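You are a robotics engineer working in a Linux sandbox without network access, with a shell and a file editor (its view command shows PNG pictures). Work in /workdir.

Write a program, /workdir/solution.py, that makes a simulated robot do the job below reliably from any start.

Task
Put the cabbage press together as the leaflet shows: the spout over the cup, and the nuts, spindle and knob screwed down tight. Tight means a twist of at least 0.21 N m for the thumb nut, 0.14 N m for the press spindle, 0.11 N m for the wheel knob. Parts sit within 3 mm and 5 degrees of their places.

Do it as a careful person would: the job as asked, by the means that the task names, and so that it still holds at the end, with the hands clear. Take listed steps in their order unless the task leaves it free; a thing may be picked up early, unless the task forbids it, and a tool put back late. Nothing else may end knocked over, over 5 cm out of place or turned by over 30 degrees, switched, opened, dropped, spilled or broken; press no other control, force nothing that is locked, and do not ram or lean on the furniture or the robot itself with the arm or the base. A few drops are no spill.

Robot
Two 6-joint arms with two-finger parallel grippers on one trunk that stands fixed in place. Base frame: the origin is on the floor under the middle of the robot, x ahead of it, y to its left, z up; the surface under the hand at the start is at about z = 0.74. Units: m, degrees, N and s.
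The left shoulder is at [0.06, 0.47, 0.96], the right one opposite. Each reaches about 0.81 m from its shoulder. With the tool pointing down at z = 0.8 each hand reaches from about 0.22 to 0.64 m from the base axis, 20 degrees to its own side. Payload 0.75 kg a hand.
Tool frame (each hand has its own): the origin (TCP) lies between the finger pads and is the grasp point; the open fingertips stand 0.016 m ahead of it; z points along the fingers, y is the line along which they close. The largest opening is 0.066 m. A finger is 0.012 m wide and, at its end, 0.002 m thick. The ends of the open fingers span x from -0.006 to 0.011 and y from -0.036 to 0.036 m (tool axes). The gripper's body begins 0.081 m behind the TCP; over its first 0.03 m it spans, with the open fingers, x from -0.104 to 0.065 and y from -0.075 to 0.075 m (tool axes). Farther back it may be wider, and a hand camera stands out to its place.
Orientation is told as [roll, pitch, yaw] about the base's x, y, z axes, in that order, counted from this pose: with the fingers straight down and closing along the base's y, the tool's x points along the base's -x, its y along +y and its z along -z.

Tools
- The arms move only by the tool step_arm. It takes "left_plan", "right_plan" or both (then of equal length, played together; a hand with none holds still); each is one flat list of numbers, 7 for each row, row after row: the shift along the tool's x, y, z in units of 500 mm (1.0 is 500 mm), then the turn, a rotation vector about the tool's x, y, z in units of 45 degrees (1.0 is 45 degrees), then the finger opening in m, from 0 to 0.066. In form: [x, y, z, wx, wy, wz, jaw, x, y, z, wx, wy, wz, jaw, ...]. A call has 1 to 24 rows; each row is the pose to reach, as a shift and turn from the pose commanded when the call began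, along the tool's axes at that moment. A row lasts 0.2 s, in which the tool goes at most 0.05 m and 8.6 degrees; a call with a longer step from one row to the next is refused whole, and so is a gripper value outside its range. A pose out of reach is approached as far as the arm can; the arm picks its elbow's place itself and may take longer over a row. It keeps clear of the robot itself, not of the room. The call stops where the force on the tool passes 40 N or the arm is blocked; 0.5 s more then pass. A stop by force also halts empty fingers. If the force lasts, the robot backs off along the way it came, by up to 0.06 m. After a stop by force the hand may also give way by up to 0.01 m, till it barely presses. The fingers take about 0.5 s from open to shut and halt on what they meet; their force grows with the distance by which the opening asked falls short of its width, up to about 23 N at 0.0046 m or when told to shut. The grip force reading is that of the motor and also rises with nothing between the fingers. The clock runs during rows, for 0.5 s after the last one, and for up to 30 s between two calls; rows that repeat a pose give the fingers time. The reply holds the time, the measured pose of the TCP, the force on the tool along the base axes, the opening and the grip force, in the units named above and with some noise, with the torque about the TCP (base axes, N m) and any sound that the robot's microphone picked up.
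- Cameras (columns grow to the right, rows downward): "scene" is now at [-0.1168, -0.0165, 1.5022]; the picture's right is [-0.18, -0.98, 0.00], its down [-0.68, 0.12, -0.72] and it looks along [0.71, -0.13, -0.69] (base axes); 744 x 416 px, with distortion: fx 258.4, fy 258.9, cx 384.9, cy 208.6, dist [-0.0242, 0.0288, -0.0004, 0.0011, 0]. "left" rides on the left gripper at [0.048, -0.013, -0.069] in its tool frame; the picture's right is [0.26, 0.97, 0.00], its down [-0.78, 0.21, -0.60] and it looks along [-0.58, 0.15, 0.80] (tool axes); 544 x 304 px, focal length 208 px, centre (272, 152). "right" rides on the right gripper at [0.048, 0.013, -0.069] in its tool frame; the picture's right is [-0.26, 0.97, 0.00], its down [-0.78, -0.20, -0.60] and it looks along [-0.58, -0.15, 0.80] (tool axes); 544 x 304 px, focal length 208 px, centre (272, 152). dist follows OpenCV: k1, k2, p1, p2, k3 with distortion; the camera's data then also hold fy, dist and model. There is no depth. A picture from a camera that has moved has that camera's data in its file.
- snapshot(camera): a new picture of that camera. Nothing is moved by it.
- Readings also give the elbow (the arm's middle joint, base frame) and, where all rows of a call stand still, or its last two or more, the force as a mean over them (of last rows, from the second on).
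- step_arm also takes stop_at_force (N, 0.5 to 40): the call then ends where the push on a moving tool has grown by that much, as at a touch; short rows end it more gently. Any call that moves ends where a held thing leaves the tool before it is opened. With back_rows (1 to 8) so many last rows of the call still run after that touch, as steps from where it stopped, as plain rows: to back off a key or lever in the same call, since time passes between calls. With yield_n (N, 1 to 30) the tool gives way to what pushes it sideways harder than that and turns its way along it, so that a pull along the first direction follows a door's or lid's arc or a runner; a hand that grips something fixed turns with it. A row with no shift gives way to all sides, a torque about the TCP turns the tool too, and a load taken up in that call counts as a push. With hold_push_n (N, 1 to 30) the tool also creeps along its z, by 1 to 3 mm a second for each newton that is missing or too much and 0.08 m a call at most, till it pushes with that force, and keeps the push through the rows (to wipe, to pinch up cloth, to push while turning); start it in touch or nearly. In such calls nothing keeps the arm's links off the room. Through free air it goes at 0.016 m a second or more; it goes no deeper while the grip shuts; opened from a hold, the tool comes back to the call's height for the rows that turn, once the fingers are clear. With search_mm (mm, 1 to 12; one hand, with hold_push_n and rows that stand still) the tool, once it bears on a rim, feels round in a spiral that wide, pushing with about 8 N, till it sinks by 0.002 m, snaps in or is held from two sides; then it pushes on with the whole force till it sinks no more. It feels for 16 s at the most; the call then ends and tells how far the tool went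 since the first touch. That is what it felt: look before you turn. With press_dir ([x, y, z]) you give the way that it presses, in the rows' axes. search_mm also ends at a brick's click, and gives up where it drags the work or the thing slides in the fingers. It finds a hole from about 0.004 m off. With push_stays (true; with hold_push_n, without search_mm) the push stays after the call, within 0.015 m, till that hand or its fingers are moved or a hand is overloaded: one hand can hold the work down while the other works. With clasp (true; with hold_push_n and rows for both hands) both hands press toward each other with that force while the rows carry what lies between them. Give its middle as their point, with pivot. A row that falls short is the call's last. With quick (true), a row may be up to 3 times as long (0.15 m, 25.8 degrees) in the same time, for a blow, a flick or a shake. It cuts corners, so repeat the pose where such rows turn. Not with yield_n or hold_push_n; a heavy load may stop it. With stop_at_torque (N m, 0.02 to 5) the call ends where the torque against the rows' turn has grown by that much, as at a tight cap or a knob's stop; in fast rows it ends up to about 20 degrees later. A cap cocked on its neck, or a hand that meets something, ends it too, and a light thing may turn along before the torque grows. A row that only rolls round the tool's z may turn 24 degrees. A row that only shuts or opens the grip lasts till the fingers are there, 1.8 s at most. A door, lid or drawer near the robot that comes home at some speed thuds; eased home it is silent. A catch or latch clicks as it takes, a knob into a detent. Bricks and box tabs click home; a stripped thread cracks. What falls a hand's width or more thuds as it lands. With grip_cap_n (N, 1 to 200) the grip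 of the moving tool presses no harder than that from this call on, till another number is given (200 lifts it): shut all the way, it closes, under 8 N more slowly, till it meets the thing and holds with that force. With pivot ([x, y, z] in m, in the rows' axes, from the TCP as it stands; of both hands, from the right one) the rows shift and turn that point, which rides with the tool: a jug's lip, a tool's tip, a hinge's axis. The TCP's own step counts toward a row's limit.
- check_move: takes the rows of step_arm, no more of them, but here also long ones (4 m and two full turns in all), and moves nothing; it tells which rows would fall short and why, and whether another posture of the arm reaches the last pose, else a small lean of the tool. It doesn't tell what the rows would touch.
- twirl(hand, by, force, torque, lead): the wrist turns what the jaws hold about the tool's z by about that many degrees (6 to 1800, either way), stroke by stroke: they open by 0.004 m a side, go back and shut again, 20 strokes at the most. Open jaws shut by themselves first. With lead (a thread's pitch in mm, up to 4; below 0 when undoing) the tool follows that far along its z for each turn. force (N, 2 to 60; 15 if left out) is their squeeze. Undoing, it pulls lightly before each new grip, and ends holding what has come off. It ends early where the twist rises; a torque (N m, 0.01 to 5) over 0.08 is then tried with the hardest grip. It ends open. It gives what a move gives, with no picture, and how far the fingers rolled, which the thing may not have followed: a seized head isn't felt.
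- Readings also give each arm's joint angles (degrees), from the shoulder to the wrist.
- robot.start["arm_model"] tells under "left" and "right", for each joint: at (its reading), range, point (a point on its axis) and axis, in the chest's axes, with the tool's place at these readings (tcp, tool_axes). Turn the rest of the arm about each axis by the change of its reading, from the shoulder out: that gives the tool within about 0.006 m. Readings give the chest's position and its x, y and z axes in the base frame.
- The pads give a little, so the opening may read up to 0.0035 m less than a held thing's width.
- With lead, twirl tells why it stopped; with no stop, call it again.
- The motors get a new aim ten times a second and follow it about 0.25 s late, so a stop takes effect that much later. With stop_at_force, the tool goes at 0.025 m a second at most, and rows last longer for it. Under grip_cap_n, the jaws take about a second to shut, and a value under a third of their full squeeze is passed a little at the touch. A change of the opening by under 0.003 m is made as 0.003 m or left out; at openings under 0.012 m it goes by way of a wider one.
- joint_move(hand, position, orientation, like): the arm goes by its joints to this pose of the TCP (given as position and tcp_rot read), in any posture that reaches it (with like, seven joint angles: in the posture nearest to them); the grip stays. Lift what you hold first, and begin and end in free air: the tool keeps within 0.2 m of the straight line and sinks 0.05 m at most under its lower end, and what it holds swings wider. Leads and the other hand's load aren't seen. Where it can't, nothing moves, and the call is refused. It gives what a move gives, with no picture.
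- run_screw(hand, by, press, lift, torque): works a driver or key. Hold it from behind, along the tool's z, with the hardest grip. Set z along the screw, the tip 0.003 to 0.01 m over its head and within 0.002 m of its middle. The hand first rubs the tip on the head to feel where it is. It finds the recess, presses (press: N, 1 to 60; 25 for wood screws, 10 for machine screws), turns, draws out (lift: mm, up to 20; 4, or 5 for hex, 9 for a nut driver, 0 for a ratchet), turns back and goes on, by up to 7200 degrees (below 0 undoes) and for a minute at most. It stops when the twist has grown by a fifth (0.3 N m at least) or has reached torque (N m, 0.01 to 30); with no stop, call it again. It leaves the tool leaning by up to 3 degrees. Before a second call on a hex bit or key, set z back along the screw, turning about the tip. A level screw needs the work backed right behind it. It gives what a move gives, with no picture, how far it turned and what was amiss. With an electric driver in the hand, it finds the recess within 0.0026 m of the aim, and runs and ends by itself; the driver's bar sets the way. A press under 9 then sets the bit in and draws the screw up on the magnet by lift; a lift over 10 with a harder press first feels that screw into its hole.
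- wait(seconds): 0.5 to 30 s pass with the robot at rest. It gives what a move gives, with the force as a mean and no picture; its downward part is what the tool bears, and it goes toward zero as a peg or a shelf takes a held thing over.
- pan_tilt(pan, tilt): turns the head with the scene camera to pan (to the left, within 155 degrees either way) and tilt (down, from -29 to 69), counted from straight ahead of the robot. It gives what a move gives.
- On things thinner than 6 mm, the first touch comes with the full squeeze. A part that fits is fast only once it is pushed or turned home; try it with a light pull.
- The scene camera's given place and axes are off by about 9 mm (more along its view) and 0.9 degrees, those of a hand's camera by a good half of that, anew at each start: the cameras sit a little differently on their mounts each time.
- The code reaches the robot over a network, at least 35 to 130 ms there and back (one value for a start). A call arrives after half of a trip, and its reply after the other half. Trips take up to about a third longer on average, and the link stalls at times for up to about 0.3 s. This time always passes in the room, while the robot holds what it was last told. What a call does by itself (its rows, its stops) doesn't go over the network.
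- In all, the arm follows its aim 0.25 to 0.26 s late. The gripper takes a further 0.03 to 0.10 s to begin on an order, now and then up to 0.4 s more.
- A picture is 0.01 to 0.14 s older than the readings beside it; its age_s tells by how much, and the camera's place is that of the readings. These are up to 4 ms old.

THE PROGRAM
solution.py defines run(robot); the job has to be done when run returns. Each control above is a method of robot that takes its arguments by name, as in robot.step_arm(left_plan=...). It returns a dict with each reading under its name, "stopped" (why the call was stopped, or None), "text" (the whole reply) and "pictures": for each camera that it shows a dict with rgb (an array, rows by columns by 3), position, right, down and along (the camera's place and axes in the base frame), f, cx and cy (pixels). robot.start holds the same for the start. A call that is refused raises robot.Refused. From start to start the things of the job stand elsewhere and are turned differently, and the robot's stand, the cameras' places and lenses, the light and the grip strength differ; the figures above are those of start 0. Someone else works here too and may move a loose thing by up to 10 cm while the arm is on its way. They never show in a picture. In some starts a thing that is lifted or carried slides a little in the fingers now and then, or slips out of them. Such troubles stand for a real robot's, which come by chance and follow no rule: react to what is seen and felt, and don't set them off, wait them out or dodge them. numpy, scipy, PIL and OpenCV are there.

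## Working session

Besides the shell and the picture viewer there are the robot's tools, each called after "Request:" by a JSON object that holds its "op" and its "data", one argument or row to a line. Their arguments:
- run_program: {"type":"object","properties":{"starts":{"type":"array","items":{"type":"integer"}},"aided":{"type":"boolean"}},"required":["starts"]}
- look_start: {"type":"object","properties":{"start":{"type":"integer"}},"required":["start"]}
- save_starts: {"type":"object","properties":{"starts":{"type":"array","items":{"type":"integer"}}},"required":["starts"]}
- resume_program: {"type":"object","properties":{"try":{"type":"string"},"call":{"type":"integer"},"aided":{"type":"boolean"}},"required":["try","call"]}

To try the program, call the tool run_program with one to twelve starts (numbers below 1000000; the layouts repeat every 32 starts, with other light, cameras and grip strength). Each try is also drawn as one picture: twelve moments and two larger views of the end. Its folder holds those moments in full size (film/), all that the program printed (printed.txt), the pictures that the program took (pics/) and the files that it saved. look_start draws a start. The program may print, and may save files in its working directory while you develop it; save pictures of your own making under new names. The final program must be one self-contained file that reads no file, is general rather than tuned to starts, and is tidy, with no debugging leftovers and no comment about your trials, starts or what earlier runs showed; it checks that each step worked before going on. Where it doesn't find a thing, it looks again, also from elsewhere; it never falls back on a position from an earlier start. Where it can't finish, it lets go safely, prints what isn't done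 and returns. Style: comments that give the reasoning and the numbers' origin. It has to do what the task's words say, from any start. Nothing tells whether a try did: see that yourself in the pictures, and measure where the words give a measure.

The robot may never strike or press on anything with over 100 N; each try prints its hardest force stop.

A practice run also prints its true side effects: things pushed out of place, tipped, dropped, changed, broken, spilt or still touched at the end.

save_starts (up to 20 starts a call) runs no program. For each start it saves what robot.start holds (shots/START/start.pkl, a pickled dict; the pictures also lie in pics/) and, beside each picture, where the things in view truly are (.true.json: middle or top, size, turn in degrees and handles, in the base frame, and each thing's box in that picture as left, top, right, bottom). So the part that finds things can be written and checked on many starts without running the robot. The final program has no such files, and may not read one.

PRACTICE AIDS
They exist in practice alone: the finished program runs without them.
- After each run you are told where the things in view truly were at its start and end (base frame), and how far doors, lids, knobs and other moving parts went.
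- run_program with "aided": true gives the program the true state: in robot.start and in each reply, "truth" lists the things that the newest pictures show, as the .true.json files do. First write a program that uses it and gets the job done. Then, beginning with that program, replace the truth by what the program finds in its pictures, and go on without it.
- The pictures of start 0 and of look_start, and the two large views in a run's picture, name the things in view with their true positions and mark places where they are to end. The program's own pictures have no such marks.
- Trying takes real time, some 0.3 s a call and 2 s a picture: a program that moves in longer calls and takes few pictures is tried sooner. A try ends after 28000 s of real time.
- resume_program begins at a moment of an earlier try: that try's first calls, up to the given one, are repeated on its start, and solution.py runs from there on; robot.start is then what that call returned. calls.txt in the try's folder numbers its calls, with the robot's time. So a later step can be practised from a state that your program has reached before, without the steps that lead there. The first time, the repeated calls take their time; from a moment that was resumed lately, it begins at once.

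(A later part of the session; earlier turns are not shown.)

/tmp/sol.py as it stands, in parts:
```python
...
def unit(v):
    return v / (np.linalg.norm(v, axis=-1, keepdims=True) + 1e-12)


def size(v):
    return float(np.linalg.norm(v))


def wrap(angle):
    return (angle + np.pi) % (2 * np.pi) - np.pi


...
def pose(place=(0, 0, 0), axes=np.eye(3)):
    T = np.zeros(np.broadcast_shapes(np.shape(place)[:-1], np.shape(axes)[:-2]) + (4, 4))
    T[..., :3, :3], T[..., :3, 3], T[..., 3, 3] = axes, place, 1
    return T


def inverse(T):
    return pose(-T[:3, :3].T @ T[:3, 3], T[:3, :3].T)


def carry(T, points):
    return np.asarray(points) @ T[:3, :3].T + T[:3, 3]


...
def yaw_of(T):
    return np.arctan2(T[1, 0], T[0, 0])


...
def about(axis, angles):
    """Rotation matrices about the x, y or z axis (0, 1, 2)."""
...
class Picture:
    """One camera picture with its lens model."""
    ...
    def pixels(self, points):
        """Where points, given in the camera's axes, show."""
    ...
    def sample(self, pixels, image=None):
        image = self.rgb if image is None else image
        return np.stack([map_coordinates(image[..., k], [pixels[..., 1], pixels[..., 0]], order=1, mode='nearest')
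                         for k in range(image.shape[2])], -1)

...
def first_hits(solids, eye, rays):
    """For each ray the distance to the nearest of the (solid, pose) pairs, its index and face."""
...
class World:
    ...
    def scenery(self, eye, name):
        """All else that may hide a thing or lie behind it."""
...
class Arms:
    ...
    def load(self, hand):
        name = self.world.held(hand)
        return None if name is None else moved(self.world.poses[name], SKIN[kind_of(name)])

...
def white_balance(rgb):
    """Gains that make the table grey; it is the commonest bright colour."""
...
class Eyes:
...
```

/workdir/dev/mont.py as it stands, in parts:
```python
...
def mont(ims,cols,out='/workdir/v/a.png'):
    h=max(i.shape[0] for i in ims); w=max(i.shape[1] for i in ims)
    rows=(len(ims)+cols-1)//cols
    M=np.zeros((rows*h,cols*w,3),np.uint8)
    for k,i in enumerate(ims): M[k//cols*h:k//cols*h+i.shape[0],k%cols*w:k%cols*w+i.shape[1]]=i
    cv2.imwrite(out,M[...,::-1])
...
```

View /workdir/v/a.png

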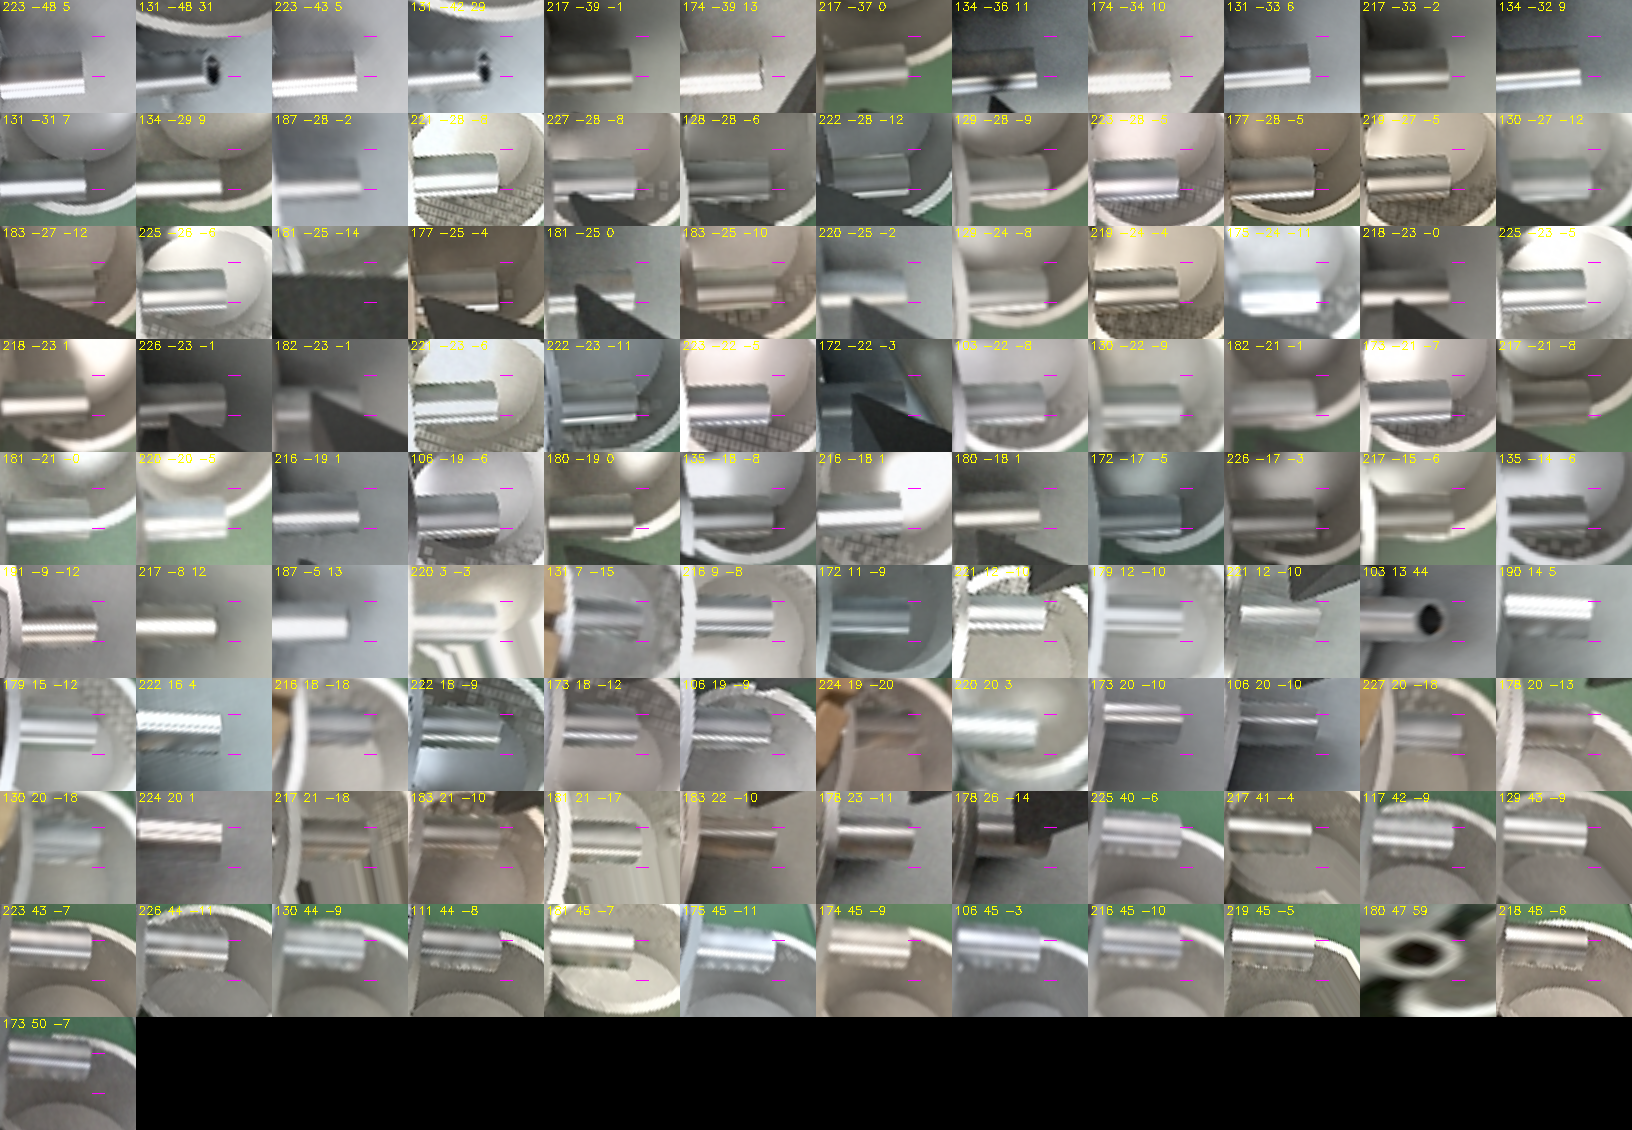

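```bash
cd /workdir/dev; cat > spfront.py <<'E'
import sys,glob,re; from show import *
D=[]; M=np.array([80,0,13])*MM
for d in sorted(glob.glob('/workdir/runs/05[4-9]_*')):
    run=d.split('/')[-1]; c=0
    for f in sorted(glob.glob(d+'/w/*.pkl')):
        k=int(f.split('/')[-1][:-4])
        try: w,cam,shot,truth=pickle.load(open(f,'rb'))
        except Exception: continue
        t={x['name']:x for x in truth or []}
        if cam not in HANDS or 'juice pan' not in t or 'pan' not in w.poses or w.parents['pan'] in HANDS: continue
        w.__dict__.setdefault('lost',set())
        T=w.at('pan'); C=w.at(cam+' camera'); p=carry(T,M); e=carry(inverse(T),C[:3,3])-M
        if size(e)>0.27 or e[0]/size(e)<0.5: continue
        l=carry(inverse(C),p); u=l[:2]/l[2]*208
        if l[2]<0 or abs(u[0])>240 or abs(u[1])>125: continue
        P=carry(T,np.array([[82,8,13],[82,-8,13],[82,0,13]])*MM); ray=unit(P-C[:3,3])
        dep=first_hits(w.scenery(cam+' camera','pan'),C[:3,3],ray)[0]
        if (dep<np.linalg.norm(P-C[:3,3],axis=1)-1*MM).any() or c>=4: continue
        w,cam,shot,truth=load(run,k); pic=Picture(shot,white_balance(shot['rgb'])); ey=Eyes.__new__(Eyes); ey.world=w; S['quiet']=True
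        if w.at('pan')[2,3]>0.77: ey.fit(cam,pic,'base')
        ft=ey.fit(cam,pic,'pan')
        if ft.quality<0.5: continue
        T=w.at('pan'); err=wrap((t['juice pan']['yaw']-90)*DEG-yaw_of(T)); c+=1
        if 'press base' in t: err=wrap((t['juice pan']['yaw']-t['press base']['yaw'])*DEG+np.pi+yaw_of(w.at('base'))-yaw_of(T))
        D.append(dict(run=run,k=k,e=e,shot=shot,C=w.at(cam+' camera'),T=T@pose(axes=about(2,err)),seated=T[2,3]>0.77))
pickle.dump(D,open('/tmp/spfront.pkl','wb')); print(len(D))
E
cat > spfront2.py <<'E'
import sys; from show import *
D=pickle.load(open('/tmp/spfront.pkl','rb')); ims=[]
for d in D[:120]:
    pic=Picture(d['shot']); Y,Z=np.meshgrid(np.arange(-16,16,.25),np.arange(27,-1,-.25)); P=np.stack([Y*0+80,Y,Z],-1)*MM
    im=pic.sample(pic.pixels(carry(inverse(d['C'])@d['T'],P.reshape(-1,3))).reshape(*Y.shape,2)); im=(np.clip(im,0,1)**.8*255).astype(np.uint8).copy()
    cv2.circle(im,(64,56),1,(255,0,255),-1); e=d['e']
    cv2.putText(im,f"{d['run'][-3:]} {size(e)*100:.0f} {np.degrees(np.arctan2(e[1],e[0])):.0f} {np.degrees(np.arcsin(e[2]/size(e))):.0f}",(2,10),0,.38,(255,255,0),1); ims.append(im)
mont(ims,12)
E
export OMP_NUM_THREADS=1 OPENBLAS_NUM_THREADS=1; time python3 spfront.py; python3 spfront2.py
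```

```text
14
real	0m7.517s
user	0m6.617s
sys	0m0.610s
```

View /workdir/v/a.png

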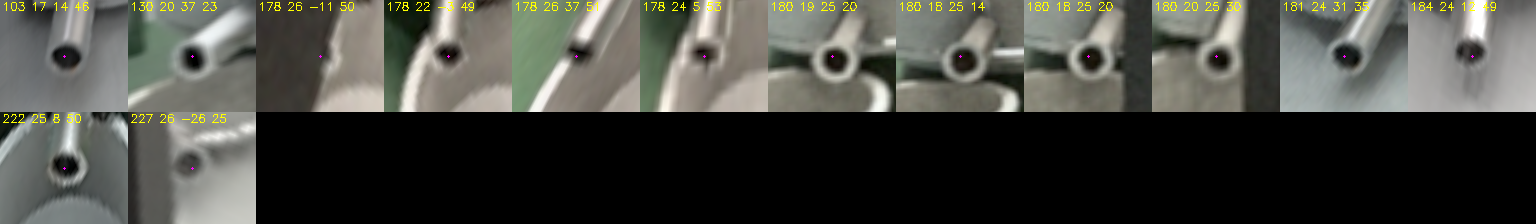

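```bash
cd /workdir; sed -n '/^class Round/,/^class Block/p' src/a_geometry.py | head -60; cat src/h_arms.py
```

```text
class Round:
    """A cylinder, cone or tube about its z axis; the measures are given in mm.

    edges names the outlines that show well in pictures: t top rim, b bottom rim, u the same unless
    it is seen from above, i and j top and bottom rim of the bore, s the two flanks.
    """

    def __init__(self, stuff, radius, z0, z1, edges='tbs', bore=0, top=None, at=(0, 0), axes=np.eye(3)):
        self.stuff, self.edges = stuff, edges
        self.r0, self.r1, self.bore = radius * MM, (top or radius) * MM, bore * MM
        self.z0, self.z1 = z0 * MM, z1 * MM
        self.frame = pose(np.r_[at, 0, 0][:3] * MM, axes)

    def outline(self, eye, spacing):
        """Points on the edges and flanks as seen from eye, each with its tangent."""
        rims = dict(t=(self.r1, self.z1), b=(self.r0, self.z0), i=(self.bore, self.z1), j=(self.bore, self.z0))
        for kind in self.edges.replace('u', 'b' * int(unit(eye)[2] < 0.35)):
            if kind in rims:
                r, z = rims[kind]
                a = np.linspace(0, 2 * np.pi, int(np.clip(2 * np.pi * r / spacing, 12, 90)), endpoint=False)
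                yield np.c_[r * np.cos(a), r * np.sin(a), z + 0 * a], np.c_[-np.sin(a), np.cos(a), 0 * a]
                continue
            slope = (self.r1 - self.r0) / (self.z1 - self.z0)
            ratio = (self.r0 + slope * (eye[2] - self.z0)) / (size(eye[:2]) + 1e-9)
            if abs(ratio) < 1:
                n = int(np.clip((self.z1 - self.z0) / spacing, 3, 40))
                z = self.z0 + (np.arange(n) + 0.5) / n * (self.z1 - self.z0)
                for a in np.arctan2(eye[1], eye[0]) + np.array([1, -1]) * np.arccos(ratio):
                    out = np.array([np.cos(a), np.sin(a), 0])
                    yield (np.outer(self.r0 + slope * (z - self.z0), out) + np.outer(z, EZ),
                           np.tile(unit(slope * out + EZ), (n, 1)))

    def cast(self, eye, rays):
        """How far each ray goes till it meets the solid, and the number of the face met."""
        def within(r, slope):
            r_eye, r_way = r + slope * (eye[2] - self.z0), slope * rays[:, 2]
            a = np.maximum(rays[:, 0] ** 2 + rays[:, 1] ** 2 - r_way ** 2, 1e-9)
            b = rays[:, :2] @ eye[:2] - r_eye * r_way
            d = b * b - a * (eye[:2] @ eye[:2] - r_eye ** 2)
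            root = np.sqrt(np.abs(d))
            return np.where(d > 0, (-b - root) / a, np.inf), np.where(d > 0, (-b + root) / a, -np.inf)

        near, far = slab(eye[2], rays[:, 2], self.z0, self.z1)
        enter, leave = within(self.r0, (self.r1 - self.r0) / (self.z1 - self.z0))
        face, near, far = (enter > near).astype(int), np.maximum(near, enter), np.minimum(far, leave)
        if self.bore:
            enter, leave = within(self.bore, 0)
            hollow = (near > enter) & (near < leave)
            face, near = np.where(hollow, 2, face), np.where(hollow, leave, near)
        return np.where((near < far) & (near > 0), near, np.inf), face

    def distance(self, points):
        r = np.hypot(points[..., 0], points[..., 1])
        across = np.maximum(r - max(self.r0, self.r1), self.bore - r if self.bore else -1)
        along = np.maximum(self.z0 - points[..., 2], points[..., 2] - self.z1)
        return np.hypot(np.maximum(across, 0), np.maximum(along, 0)) + np.minimum(np.maximum(across, along), 0)


class Block:
from g3_bench import *

# ----------------------------------------------------------------------------
# Moving the arms. Poses are true poses; the joint offsets are taken out on the way to the robot.
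# ----------------------------------------------------------------------------

# Measured as command less reading over many moves: the arm's weight bends each joint by this much
# for each metre of its lever, and friction holds it behind by a fixed angle and a share of that bend.
GIVE = np.array([0, 2.2, 2.05, 8, 6, 0]) * DEG
SOFTNESS = np.array([0.62, 0.24, 0.21, 0.9, 0.67, 0.9]) * DEG          # and each N m of torque by this much
FRICTION, LOADED_FRICTION = np.array([0.29, 0.11, 0.14, 0.12, 0.12, 0.5]) * DEG, 0.55
# The heavier parts, in units of the arm's weight, which is about 9 N.
WEIGHT = dict(beam=0.5, pan=0.3, sleeve=0.15, plunger=0.15, basket=0.15, wheel=0.15, spindle=0.1)
PARK = {hand: pose((0.29, side * 0.40, 1.06), FINGERS_DOWN) for hand, side in zip(HANDS, (1, -1))}


class Trouble(Exception):
    """A step did not work out."""


def sag(hand, q, load):
    """How far the commands must lie off a posture to bear the arm, whose weight acts about 5 cm beyond the wrist, and a load."""
    *_, bent, tool = links(hand, q[..., None, :] + 1e-4 * np.eye(7, 6, -1))
    height = bent[..., 2, 3] + 0.05 * bent[..., 2, 2] + load * tool[..., 2, 3]
    return GIVE * (height[..., 1:] - height[..., :1]) / 1e-4


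def lifted(hand, T, height, inward):
    """The joints for the pose raised to a height and drawn toward the shoulder, farther if reach asks for it."""
    way = unit((SHOULDER[hand] - T[:3, 3]) * [1, 1, 0])
    trials = shifted(T, max(height - T[2, 3], 0) * EZ + np.outer(inward + np.arange(0, 0.1, 0.005), way))
    q, spare = joints_for(hand, trials)
    return np.clip(q[np.argmax(spare > 4 * MM)], JOINT_LOW, JOINT_HIGH)


def paced(hand, corners):
    """Postures for the rows along a joint path: rounded at its corners and slow at both ends."""
    fine = np.vstack([np.linspace(a, b, 60, endpoint=False) for a, b in zip(corners, corners[1:])] + [corners[-1:]])
    T = tool_at(hand, fine)
    shift = np.linalg.norm(np.diff(T[:, :3, 3], axis=0), axis=1)
    swing = np.arccos(np.clip((np.einsum('nij,nij->n', T[1:, :3, :3], T[:-1, :3, :3]) - 1) / 2, -1, 1))
    gone = np.r_[0, np.cumsum(shift)]
    stride = np.minimum(0.044, 0.014 + 0.4 * np.minimum(gone, gone[-1] - gone))[1:]
    clock = np.r_[0, np.cumsum(np.maximum(shift / stride, swing / (7.8 * DEG)) + 1e-9)]
    ticks = np.linspace(0, clock[-1], int(np.ceil(clock[-1])) + 1)
    q = np.stack([np.interp(ticks, clock, joint) for joint in fine.T], -1)
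    q[1:-1] = (q[:-2] + 2 * q[1:-1] + q[2:]) / 4
    return q


class Arms:
    def __init__(self, robot, world):
        self.robot, self.world, self.reading = robot, world, robot.start
        self.bias, self.roughness = ({hand: np.full(6, first) for hand in HANDS} for first in (0.0, 1.0))
        self.aim = {hand: self.command(hand, world.joints[hand]) for hand in HANDS}   # as last commanded
        self.jaw, self.adrift = dict.fromkeys(HANDS, WIDE), set(HANDS)

    def call(self, control, **arguments):
        self.reading = getattr(self.robot, control)(**arguments)
        self.world.update(self.reading)
        note_call(self, control, arguments)  #dev
        return self.reading

    def reading_for(self, hand, T):
        """What the joints read when the tool truly lies at T."""
        return joints_for(hand, nudged(T, -self.world.slop[hand]))[0] - self.world.offsets[hand]

    def sag(self, hand, q):
        return sag(hand, q, WEIGHT.get(kind_of(self.world.held(hand) or 'nothing'), 0)) + self.bias[hand]

    def friction(self, hand, q):
        return self.roughness[hand] * (FRICTION + LOADED_FRICTION * np.abs(self.sag(hand, q) - self.bias[hand]))

    def command(self, hand, q, lead=0):
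        """The pose to command so that the joints read q, with their commands ahead of them by lead."""
        return tool_at(hand, q + self.sag(hand, q) + lead)

    def play(self, tracks, **options):
        """Command a list of poses for one hand or both; returns why it was stopped, or None."""
        for first in range(0, len(next(iter(tracks.values()))), 24):
            plans = {}
            for hand, track in tracks.items():
                steps = [inverse(self.aim[hand]) @ T for T in track[first:first + 24]]
                rows = [[*S[:3, 3] / 0.5, *turn_of(S) / (45 * DEG), self.jaw[hand]] for S in steps]
                plans[hand + '_plan'] = np.ravel(rows).tolist()
            reading = self.call('step_arm', **plans, **options)
            stopped = reading['stopped'] or ('out of reach' if 'out of reach' in reading['text'] else None)
            for hand, track in tracks.items():
                self.aim[hand] = track[first:first + 24][-1]
                if stopped or 'hold_push_n' in options:
                    self.lose_aim(hand)
                if stopped and 'left the tool' in stopped and self.world.held(hand):
                    self.world.drop(self.world.held(hand))
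            note_aim(self)  #dev
            if stopped:
                return stopped
        return None

    def lose_aim(self, hand):
        """The robot has changed the commanded pose by itself, so that it is only roughly known."""
        reset = 'the measured one' in self.reading['text']
        self.aim[hand] = read_pose(self.reading, hand) if reset else self.command(hand, self.world.joints[hand])
        self.adrift.add(hand)

    def regain_aim(self, hand):
        """Rows count from the commanded pose, so it has to be known: a joint move on the spot sets it."""
        if hand in self.adrift:
            self.aim[hand] = T = self.command(hand, self.world.joints[hand])
            self.call('joint_move', hand=hand, position=T[:3, 3].tolist(), like=list(self.reading[hand + '_joint angles']),
                      orientation=Rotation.from_matrix(T[:3, :3] @ FINGERS_DOWN).as_euler('xyz', degrees=True).tolist())
            self.adrift.remove(hand)

    def line(self, hand, goal, stride=0.04, count=1, start=None):
        """Poses on the straight way from the commanded one to a goal."""
        start = self.aim[hand] if start is None else start
        step = step_between(start, goal)
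        count = int(np.ceil(max(size(step[:3]) / stride, size(step[3:]) / (7 * DEG), count)))
        return [nudged(start, step * (k + 1) / count) for k in range(count)]

    def grip(self, hand, opening, **options):
        self.jaw[hand] = float(np.clip(opening, 0, WIDE))
        self.play({hand: [self.aim[hand]]}, **options)

    def load(self, hand):
        name = self.world.held(hand)
        return None if name is None else moved(self.world.poses[name], SKIN[kind_of(name)])

    def cloud(self, hand):
        return arm_cloud(hand, self.world.posture(hand), self.world.opening[hand], self.load(hand))

    def route(self, hand, goal, other):
        """Postures on a free way to the goal: direct if there is room, else over the top."""
        room, here = Room(self.world, hand, other=other), self.world.at(hand)
        first, last = self.world.posture(hand), joints_for(hand, goal)[0]
        opening = max(self.world.opening[hand], self.jaw[hand])
        ways = [[first, last]] + [[first, lifted(hand, here, z, inward), lifted(hand, goal, z, inward), last]
                                  for inward in (0, 0.07, 0.15) for z in (0.84, 0.89, 0.94, 0.99, 1.04, 1.09, 1.14)]
        best = -np.inf, None
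        for q in sorted((paced(hand, way) for way in ways), key=len):
            fine = np.stack([q[:-1], (q[:-1] + q[1:]) / 2], 1).reshape(-1, 6)
            fine = np.vstack([fine, q[-1:]])
            gaps, places = room.gaps(arm_cloud(hand, fine, opening, self.load(hand))), tool_at(hand, fine)[:, :3, 3]
            # Under way the arm cuts corners and wants 2 cm; near the ends it has what the ends have.
            away = [np.linalg.norm(places - places[k], axis=1) for k in (0, -1)]
            wanted = np.minimum(np.minimum(gaps[0] + 0.15 * away[0], max(gaps[-1], 0) + 0.15 * away[1]) - 2 * MM, 0.02)
            best = max(best, (float((gaps - wanted).min()), q), key=lambda pair: pair[0])
            if best[0] >= 0:
                break
        return best

    def travel(self, hand, goal):
        """Go to a pose through free air; the other arm is parked first if it is in the way."""
        other = OTHER[hand]
        self.regain_aim(hand)
        spare, q = self.route(hand, goal, self.cloud(other))
        if goal is not PARK[hand] and not self.world.held(other):
            near = Room(self.world, hand, {}, self.cloud(other), floor=False)
            if near.around(goal, self.jaw[hand], self.load(hand)) < 0.03 or spare < min(self.route(hand, goal, None)[0], 0):
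                self.travel(other, PARK[other])
                spare, q = self.route(hand, goal, self.cloud(other))
        note('travel', hand, goal[:3, 3], 'spare', round(spare / MM, 1), 'rows', len(q))  #dev
        if spare < -8 * MM:
            raise Trouble(f'no free way for the {hand} arm')
        q, track = np.vstack([q[:-1] - self.world.offsets[hand], self.reading_for(hand, goal)]), []
        ways = np.tanh(np.diff(q, axis=0) / (0.2 * DEG))
        for T in self.command(hand, q[1:], self.friction(hand, q[1:]) * ways):
            track += self.line(hand, T, 0.049, start=track[-1] if track else None)
        stopped = self.play({hand: track})
        if stopped:
            raise Trouble(f'the {hand} arm was stopped: {stopped}')
        self.learn(hand, ways[-1])

    def lead(self, hand):
        """How far the joints' commands now lie ahead of them, beyond what is reckoned with."""
        q = self.world.joints[hand]
        return joints_for(hand, self.aim[hand])[0] - self.sag(hand, q) - q

    def learn(self, hand, way):
        """After a move through free air, the lead that was not foreseen corrects the sag and the friction."""
        lead, friction = self.lead(hand), self.friction(hand, self.world.joints[hand])
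        way = np.where(np.abs(way) > 0.9, np.sign(way), np.sign(lead) * (np.abs(lead) > friction))
        excess = np.abs(way) * lead - way * friction
        self.bias[hand] = np.clip(self.bias[hand] + 0.55 * excess, -2 * DEG, 2 * DEG)
        self.roughness[hand] = np.clip(self.roughness[hand] * (1 + 0.2 * np.clip(way * excess / friction, -1, 1)), 0.6, 1.8)

    def urge(self, hand, change):
        """The lead for that change. Joints that are to stay get little, so that their friction holds them."""
        friction = self.friction(hand, self.world.joints[hand])
        return np.where(np.abs(change) > 0.05 * DEG, np.sign(change) * friction, np.clip(self.lead(hand), -0.4 * friction, 0.4 * friction))

    def straight(self, hand, goal, stride):
        """The commands for a straight way to a near pose."""
        q, end = self.world.joints[hand], self.reading_for(hand, goal)
        lead = self.urge(hand, end - q)
        track = self.line(hand, self.command(hand, end, lead), stride, start=self.command(hand, q, lead))
        return self.line(hand, track[0], 0.049) + track[1:]

    def glide(self, hand, goal, stride=0.012, free=False, **options):
        """Go straight to a near pose; free tells that nothing is touched there."""
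        before = self.world.joints[hand]
        stopped = self.play({hand: self.straight(hand, goal, stride)}, **options)
        if free and stopped:
            raise Trouble(f'the {hand} hand was stopped: {stopped}')
        if free:
            self.learn(hand, np.tanh((self.world.joints[hand] - before) / (0.25 * DEG)))
        return stopped

    def relax(self, *hands):
        """Command the arms to where they are, so that they push on nothing."""
        goals = {hand: self.command(hand, self.world.joints[hand]) for hand in hands}
        count = max(len(self.line(hand, goals[hand])) for hand in hands)
        self.play({hand: self.line(hand, goals[hand], count=count) for hand in hands})

    def haul(self, goals, force):
        """Lead both hands to their goals, commanded so far ahead that each pulls with that force."""
        commands = {}
        for hand, T in goals.items():
            q = self.reading_for(hand, T)
            J = jacobian(hand, q)
            turning = np.tanh(np.linalg.solve(J, np.r_[unit(force[:2]), 0, 0, 0, 0]) / 0.3)
            commands[hand] = self.command(hand, q, self.friction(hand, q) * turning + SOFTNESS * (force @ J[:3]))
        count = max(len(self.line(hand, commands[hand], 0.008)) for hand in HANDS)
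        return self.play({hand: self.line(hand, commands[hand], count=count) for hand in HANDS})

    def inch(self, hand, point, shifts, joints=(1, 1, 0, 0, 1, 0)):
        """Changes of only some joints that shift a point of the tool about that far. The elbow sticks most."""
        tool = self.world.at(hand)
        J = (passed_on(tool, pose(carry(tool, point))) @ jacobian(hand, self.world.posture(hand)))[:3] * joints
        return shifts @ np.linalg.solve(J @ J.T + 0.02 ** 2 * np.eye(3), J)

    def shift_joints(self, hand, change, stride=0.012, **options):
        return self.glide(hand, nudged(tool_at(hand, self.world.posture(hand) + change), self.world.slop[hand]), stride, **options)

    def dip(self, hand, point, depth, **options):
        """Lower the tool by the shoulder alone. Near the shoulder's height that is straight down, and no other joint comes unstuck."""
        level = abs(carry(self.world.at(hand), point)[2] - SHOULDER[hand][2]) < 0.1
        return self.shift_joints(hand, self.inch(hand, point, -depth * EZ, (0, 1, 0, 0, not level, 0)), 0.004, **options)

    def wiggle(self, hand, point, middle, radius, press, guided):
        """Lead a point of the tool about a middle and back to it, while it bears on something by that overtravel.

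        To find a guide it goes once round. In a guide it jams at the sides, so there it crosses the middle
        again and again while the wrist rocks.
        """
        angles = np.linspace(0, np.pi, 22) if guided else np.linspace(0, 2.5 * np.pi, 11)
        radii, rock = (radius * np.sin(3 * angles), 1.5 * DEG * np.sin(4 * angles)) if guided else (radius, 0 * angles)
        angles = angles + self.world.random.uniform(0, 2 * np.pi)
        figure = np.pad(np.c_[radii * np.cos(angles), radii * np.sin(angles), 0 * angles], ((0, 2), (0, 0)))
        shifts = (middle - carry(self.world.at(hand), point)) * [1, 1, 0] + figure - press * EZ
        q = self.world.joints[hand] + self.inch(hand, point, shifts) + np.outer(np.r_[rock, 0, 0], np.eye(6)[5])
        ways = np.tanh((np.diff(q, axis=0, prepend=self.world.joints[hand][None]) + [0, 0.06 * DEG, 0, 0, 0, 0]) / (0.03 * DEG))
        return self.play({hand: list(self.command(hand, q, self.friction(hand, q) * ways))})

    def settle(self, hand, goal, point=np.zeros(3), across=1.3 * MM, upward=2.5 * MM, tries=4):
        """Work against the joints' friction till a point of the tool lies where the goal pose has it."""
        for attempt in range(tries + 1):
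            tool = self.world.at(hand)
            miss, turned = carry(goal, point) - carry(tool, point), size(step_between(tool, goal)[3:])
            note('   settle', hand, (miss / MM).round(1), round(turned / DEG, 1), (self.bias[hand] / DEG).round(1)[:5], self.roughness[hand].round(1)[:5])  #dev
            if attempt == tries or size(miss[:2]) < across and abs(miss[2]) < upward and turned < 1.5 * DEG:
                return miss
            if abs(miss[2]) > 6 * MM or size(miss[:2]) > 3 * MM or turned > 1.5 * DEG:
                self.glide(hand, goal, free=True)
            else:
                self.shift_joints(hand, self.inch(hand, point, miss), free=True)
```

```bash
cd /workdir; cat src/g2_plans.py src/g_room.py
```

```text
from g_room import *

# ----------------------------------------------------------------------------
# Choosing grips, and places to look from.
# ----------------------------------------------------------------------------

WIDE = 0.066
LIFT = 0.04                              # a part is raised this far before it is carried; the board's pegs are shorter
BACK_OFF = 0.04                          # the hand waits this far before a grip, and leaves as far after it
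# Where a part is gripped, in mm: the width between the pads, that spot's distance from the part's axis,
# its height, and how far before the TCP it lies (the tips reach to 16); then the price of that hold,
# and by how many degrees the pads are out of square with the axis.
Hold = namedtuple('Hold', 'width radius height ahead price skew', defaults=[0, 0])
HOLDS = dict(cup=[Hold(47, 0, 18, 8)], pan=[Hold(2.6, 58.7, 23.5, 6)], basket=[Hold(4.7, 46, 50, 2)],
             plunger=[Hold(20.6, 0, 54, 5)], sleeve=[Hold(19.8, 0, 104, 4), Hold(19.8, 0, 85, 4, 0.3)],
             beam=[Hold(31.8, 0, 9, 10)], nut=[Hold(29, 0, 10, 9)], knob=[Hold(25.2, 0, 11, 8)],
             wheel=[Hold(8, 41.8, 7, 11.5)], spindle=[Hold(27.5, 0, 47.5, 8), Hold(6.8, 0, 67, 9, 1.0)])
# Makeshift holds, to get a lying part out of a bad place, or to turn one that is upside down on its side.
MAKESHIFT, LAST_RESORT = 4.0, 10.0
RESCUES = dict(sleeve=[Hold(19.8, 0, height, 11, MAKESHIFT) for height in (40, 60, 80)],
               nut=[Hold(29, 0, 7, 12, MAKESHIFT), Hold(15, 0, 7.5, 10, MAKESHIFT + 1, 90)],
               knob=[Hold(25.2, 0, 9, 9, MAKESHIFT), Hold(23, 0, 11.5, 10, MAKESHIFT + 1, 90)],
               cup=[Hold(47, 0, 10, 8, MAKESHIFT), Hold(26, 0, 13, 5, MAKESHIFT + 1, 90)],
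               spindle=[Hold(27.5, 0, 47.5, 8, MAKESHIFT), Hold(27.5, 0, 47.5, 12, MAKESHIFT + 0.5),
                        *[Hold(13.2, 0, height, 11, MAKESHIFT + 0.5) for height in (12, 26)], Hold(6.8, 0, 73, 11, MAKESHIFT + 1.5),
                        *[Hold(29.3, 0, 47.5, 9, MAKESHIFT + abs(skew) / 12, skew) for skew in (-30, -15, 15, 30)],
                        # Where its collar is out of reach, fingers that shut askew on the shank hold it or turn it their way.
                        *[Hold(15 + abs(skew) * 0.28, 0, 11, 13.5, LAST_RESORT, skew) for skew in (-52, -44, -30, 30, 44, 52)]])
AIR = 14 * MM                            # the fingers open this much wider than the part


class Grips:
    """All ways to grip one kind of part: tool poses in the part's frame, with widths and prices."""

    def __init__(self, kind):
        self.poses, self.widths, self.prices = np.zeros((0, 4, 4)), np.zeros(0), np.zeros(0)
        headings = np.arange(0, 360, 180 if kind == 'beam' else 15)
        if kind in BY_WALL:
            self.add(HOLDS[kind], headings, np.arange(-50, 51, 10), (1, -1))
        else:
            self.add(HOLDS[kind], headings, np.arange(-110, 111, 10))
        if kind in RESCUES:              # a lying part has its y axis level
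            self.add(RESCUES[kind], np.array([-12, 0, 12, 168, 180, 192]), np.r_[-150:-29:5, 30:151:5])

    def add(self, holds, headings, tilts, sides=(0,)):
        heading, tilt, which, side = (a.ravel() for a in np.meshgrid(headings * DEG, tilts * DEG, range(len(holds)), sides))
        width, radius, height, ahead, price, skew = np.array(holds)[which].T
        axes = about(2, heading) @ about(0, skew * DEG) @ aimed(0 * heading, tilt)
        spot = (side * radius)[:, None] * axes[..., 1] + np.outer(height, EZ)
        self.poses = np.vstack([self.poses, pose((spot - ahead[:, None] * axes[..., 2]) * MM, axes)])
        self.widths = np.r_[self.widths, width * MM]
        self.prices = np.r_[self.prices, price + np.abs(side) * (tilt / (30 * DEG)) ** 2]       # a tilt at a wall lets the part swing


GRIPS = {kind: Grips(kind) for kind in HOLDS}


def backed_off(T, distance=BACK_OFF):
    """The tool drawn back from a grip, half along the fingers and half upward."""
    return shifted(T, distance * unit(EZ - T[..., :3, 2]))


def strain(hand, *poses, margin=4 * MM):
    """How awkward the worst of these poses is; infinite where one is not within reach by that margin."""
    worst = 0
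    for T in poses:
        q, spare = joints_for(hand, T)
        tilt = np.arccos(np.clip(-T[..., 2, 2], -1, 1))
        cost = ((tilt / (50 * DEG)) ** 2 + 3 * np.exp(-np.maximum(spare, 0) / 0.008) + 0.3 * (q[..., 3] / (60 * DEG)) ** 2
                + 0.15 * (q[..., 5] / np.pi) ** 2 + 0.5 * np.exp((JOINT_LOW[4] - q[..., 4]) / (10 * DEG)))
        worst = np.maximum(worst, np.where(spare > margin, cost, np.inf))
    return worst


class Stop:
    """One end of a move: the poses in which a part may be taken up or set down there, all alike but for
    place and yaw, each with a price; how far straight up the part goes from there; and the other parts' poses."""

    def __init__(self, world, name, poses, rise=LIFT, prices=0.0, others=None):
        self.world, self.name, self.rise, self.known = world, name, rise, {}
        self.others = others or standing_parts(world, name)
        self.poses = np.reshape(poses, (-1, 4, 4))
        self.prices = np.zeros(len(self.poses)) + prices

    def strains(self, hand, grips, margin=4 * MM):
        """For each of the part's poses and each grip."""
        balls = moved(self.poses[0] @ grips, np.vstack([BODY_BALLS, finger_cloud(GRIPS[kind_of(self.name)].widths.min())]))
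        free = (balls[..., 2] - balls[..., 3]).min(-1) > TABLE
        cost, T = np.full((len(self.poses), len(grips)), np.inf), self.poses[:, None] @ grips[free]
        cost[:, free] = strain(hand, T, backed_off(T), shifted(T, self.rise * EZ), margin=margin) + self.prices[:, None]
        return cost

    def crowding(self, hand, k, grip, width):
        """How tight it is for the hand there; infinite where it would touch something."""
        T = self.poses[k] @ grip
        key = hand, (np.round(T, 4) + 0.0).tobytes()
            way = np.array([T, backed_off(T, 0.3 * BACK_OFF), backed_off(T)])
            gap = -np.inf
            if Room(self.world, hand, {self.name: self.poses[k]}).around(way, width + AIR) > 0:
                room = Room(self.world, hand, self.others, floor=False)
                gap = min(room.around(way, width + AIR), room.around(shifted(T, np.outer((0.5, 1), self.rise * EZ)), width))
            # The balls are a little larger than the hand, so in need it may graze another part.
            self.known[key] = 2 * np.exp(-gap / (4 * MM)) + 2 * MAKESHIFT * (gap < 0.5 * MM) if gap > -1 * MM else np.inf


Move = namedtuple('Move', 'cost hand grip width goal')


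def best_move(source, target, desperate=False):
    """The best hand and grip to bring a part from one stop to the other, or None.

    Crowding is slow to work out, so it is added only to the option that is the cheapest so far.
    """
    grips, options, rows = GRIPS[kind_of(source.name)], [], []
    for hand in HANDS:
        first = source.strains(hand, grips.poses)[0] + np.where(desperate | (grips.prices < LAST_RESORT), grips.prices, np.inf)
        usable = np.argsort(first)[:np.isfinite(first).sum()]
        if len(usable) * len(target.poses) > 1e5:            # too many to try: only the best grips that have room
            roomy = (j for j in usable if np.isfinite(source.crowding(hand, 0, grips.poses[j], grips.widths[j])))
            usable = np.fromiter(islice(roomy, int(1e5 / len(target.poses))), int)
        options += [(hand, grips.poses[j], grips.widths[j]) for j in usable]
        rows.append((first[usable] + target.strains(hand, grips.poses[usable])).T)
    total, checked = np.vstack(rows), set()
    while np.isfinite(total.min(initial=np.inf)):
        j, k = np.unravel_index(total.argmin(), total.shape)
        hand, grip, width = options[j]
        if j not in checked:
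            total[j] += source.crowding(hand, 0, grip, width)
            checked.add(j)
        elif (j, k) not in checked:
            total[j, k] += target.crowding(hand, k, grip, width) - 0.15          # near the best will do
            checked.add((j, k))
        else:
            return Move(total[j, k], hand, grip, width, target.poses[k])
    return None


def best_goal(target, hand):
    """The best of a stop's poses for the part as it now lies in the hand, or None."""
    grip = inverse(target.world.poses[target.name])
    cost = target.strains(hand, grip[None], margin=1 * MM)[:, 0]
    for k in np.argsort(cost)[:min(np.isfinite(cost).sum(), 40)]:
        cost[k] += min(target.crowding(hand, k, grip, target.world.opening[hand]), 3)
        if cost.argmin() == k:
            break
    return target.poses[cost.argmin()] if np.isfinite(cost.min()) else None


def viewpoints(world, hand, point, far, slant, heading=None):
    """Tool poses that show a point from about that far and that slant off the vertical, best first."""
    turns = np.meshgrid(heading_to(hand, point) + np.arange(-80, 81, 20) * DEG, np.arange(-40, 61, 10) * DEG,
                        np.array([0, -50, 50, -100, 100, -150, 150]) * DEG, far * np.array([0.85, 1, 1.2, 1.5, 1.9]))
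    around, tilt, roll, distance = (a.ravel() for a in turns)
    axes, camera = aimed(around, tilt, roll), world.poses[hand + ' camera']
    sight = axes @ camera[:3, :3] @ unit(np.array([0, -0.38, 1]))        # above the fingers in the picture
    T = pose(point - distance[:, None] * sight - axes @ camera[:3, 3], axes)
    q = joints_for(hand, T)[0]
    cost = (0.5 * strain(hand, T) + ((np.arccos(-sight[:, 2]) - slant) / (20 * DEG)) ** 2 + 6 * np.log(distance / far) ** 2
            + 0.2 * np.abs(q - world.posture(hand)).max(1))
    if heading is not None:
        cost += (wrap(np.arctan2(sight[:, 1], sight[:, 0]) - heading) / (35 * DEG)) ** 2
    return T[np.argsort(cost)[:np.isfinite(cost).sum()]]
from f_sight import *

# ----------------------------------------------------------------------------
# Room to move: the arms and what they carry are clouds of balls, the rest are solids.
# ----------------------------------------------------------------------------


def moved(T, balls):
    """Balls carried by one pose or by many."""
    centres = balls[:, :3] @ np.swapaxes(T[..., :3, :3], -1, -2) + T[..., None, :3, 3]
    return np.concatenate([centres, np.broadcast_to(balls[:, 3:], centres.shape[:-1] + (1,))], -1)


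def finger_cloud(opening):
    one = FINGER_BALLS + [0, opening / 2, 0, 0]
    return np.vstack([one, one * [1, -1, 1, 1]])


def arm_cloud(hand, q, opening, load=None):
    """The balls of an arm in one posture or many; load is more balls, in the tool's frame."""
    _, _, rolled, bent, tool = links(hand, q)
    forearm = np.array([(0, 0, -z, 0.045) for z in np.arange(0, 0.31, 0.05)])
    in_tool = [finger_cloud(opening), BODY_BALLS] + ([] if load is None else [load])
    return np.concatenate([moved(tool, np.vstack(in_tool)), moved(rolled, forearm),
                           moved(bent, np.array([(0, 0, 0.04, 0.042)]))], -2)


def standing_parts(world, *but):
    return {name: world.at(name) for name in world.parts() if world.parents[name] not in HANDS and name not in but}


class Room:
    """The things that one arm has to keep clear of: parts by name and pose, the other arm's balls, and the table."""

    GUARD = 0.014                        # the robot refuses to come this near to its own body
    FAR = 0.04                           # gaps wider than this are all the same

    def __init__(self, world, hand=None, parts=None, other=None, floor=True):
        self.parts = standing_parts(world) if parts is None else parts
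        # While a part is lost, the arms stay higher than the tallest loose one, a sleeve on its peg.
        self.hand, self.other, self.floor = hand, other, floor and TABLE + (0.125 if world and world.lost else 0)

    def gaps(self, balls):
        """The free space round each cloud of balls (... x balls x 4)."""
        flat = balls.reshape(-1, 4)
        points, gap = flat[:, :3], np.full(len(flat), self.FAR)
        if self.floor:
            gap = np.minimum(gap, np.minimum(points[:, 2] - self.floor, PLATFORM.distance(points) - self.GUARD) - flat[:, 3])
        for name, T in self.parts.items():
            kind = kind_of(name)
            near = np.flatnonzero(np.linalg.norm(points - carry(T, MIDDLE[kind]), axis=1) < BOUND[kind] + flat[:, 3] + self.FAR)
            if len(near):
                local = carry(inverse(T), points[near])
                off = np.min([solid.distance(carry(inverse(solid.frame), local)) for solid in SHAPES[kind]], 0)
                gap[near] = np.minimum(gap[near], off - flat[near, 3])
        if self.other is not None:
            apart = cKDTree(self.other[:, :3]).query(points, 6, distance_upper_bound=0.14)
            radii = np.r_[self.other[:, 3], 0][apart[1]]
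            gap = np.minimum(gap, (apart[0] - radii).min(1) - flat[:, 3])
        return gap.reshape(balls.shape[:-1]).min(-1)

    def around(self, T, opening, load=None):
        """The least free space round the arm at some tool poses."""
        return float(np.min(self.gaps(arm_cloud(self.hand, joints_for(self.hand, T)[0], opening, load))))
```

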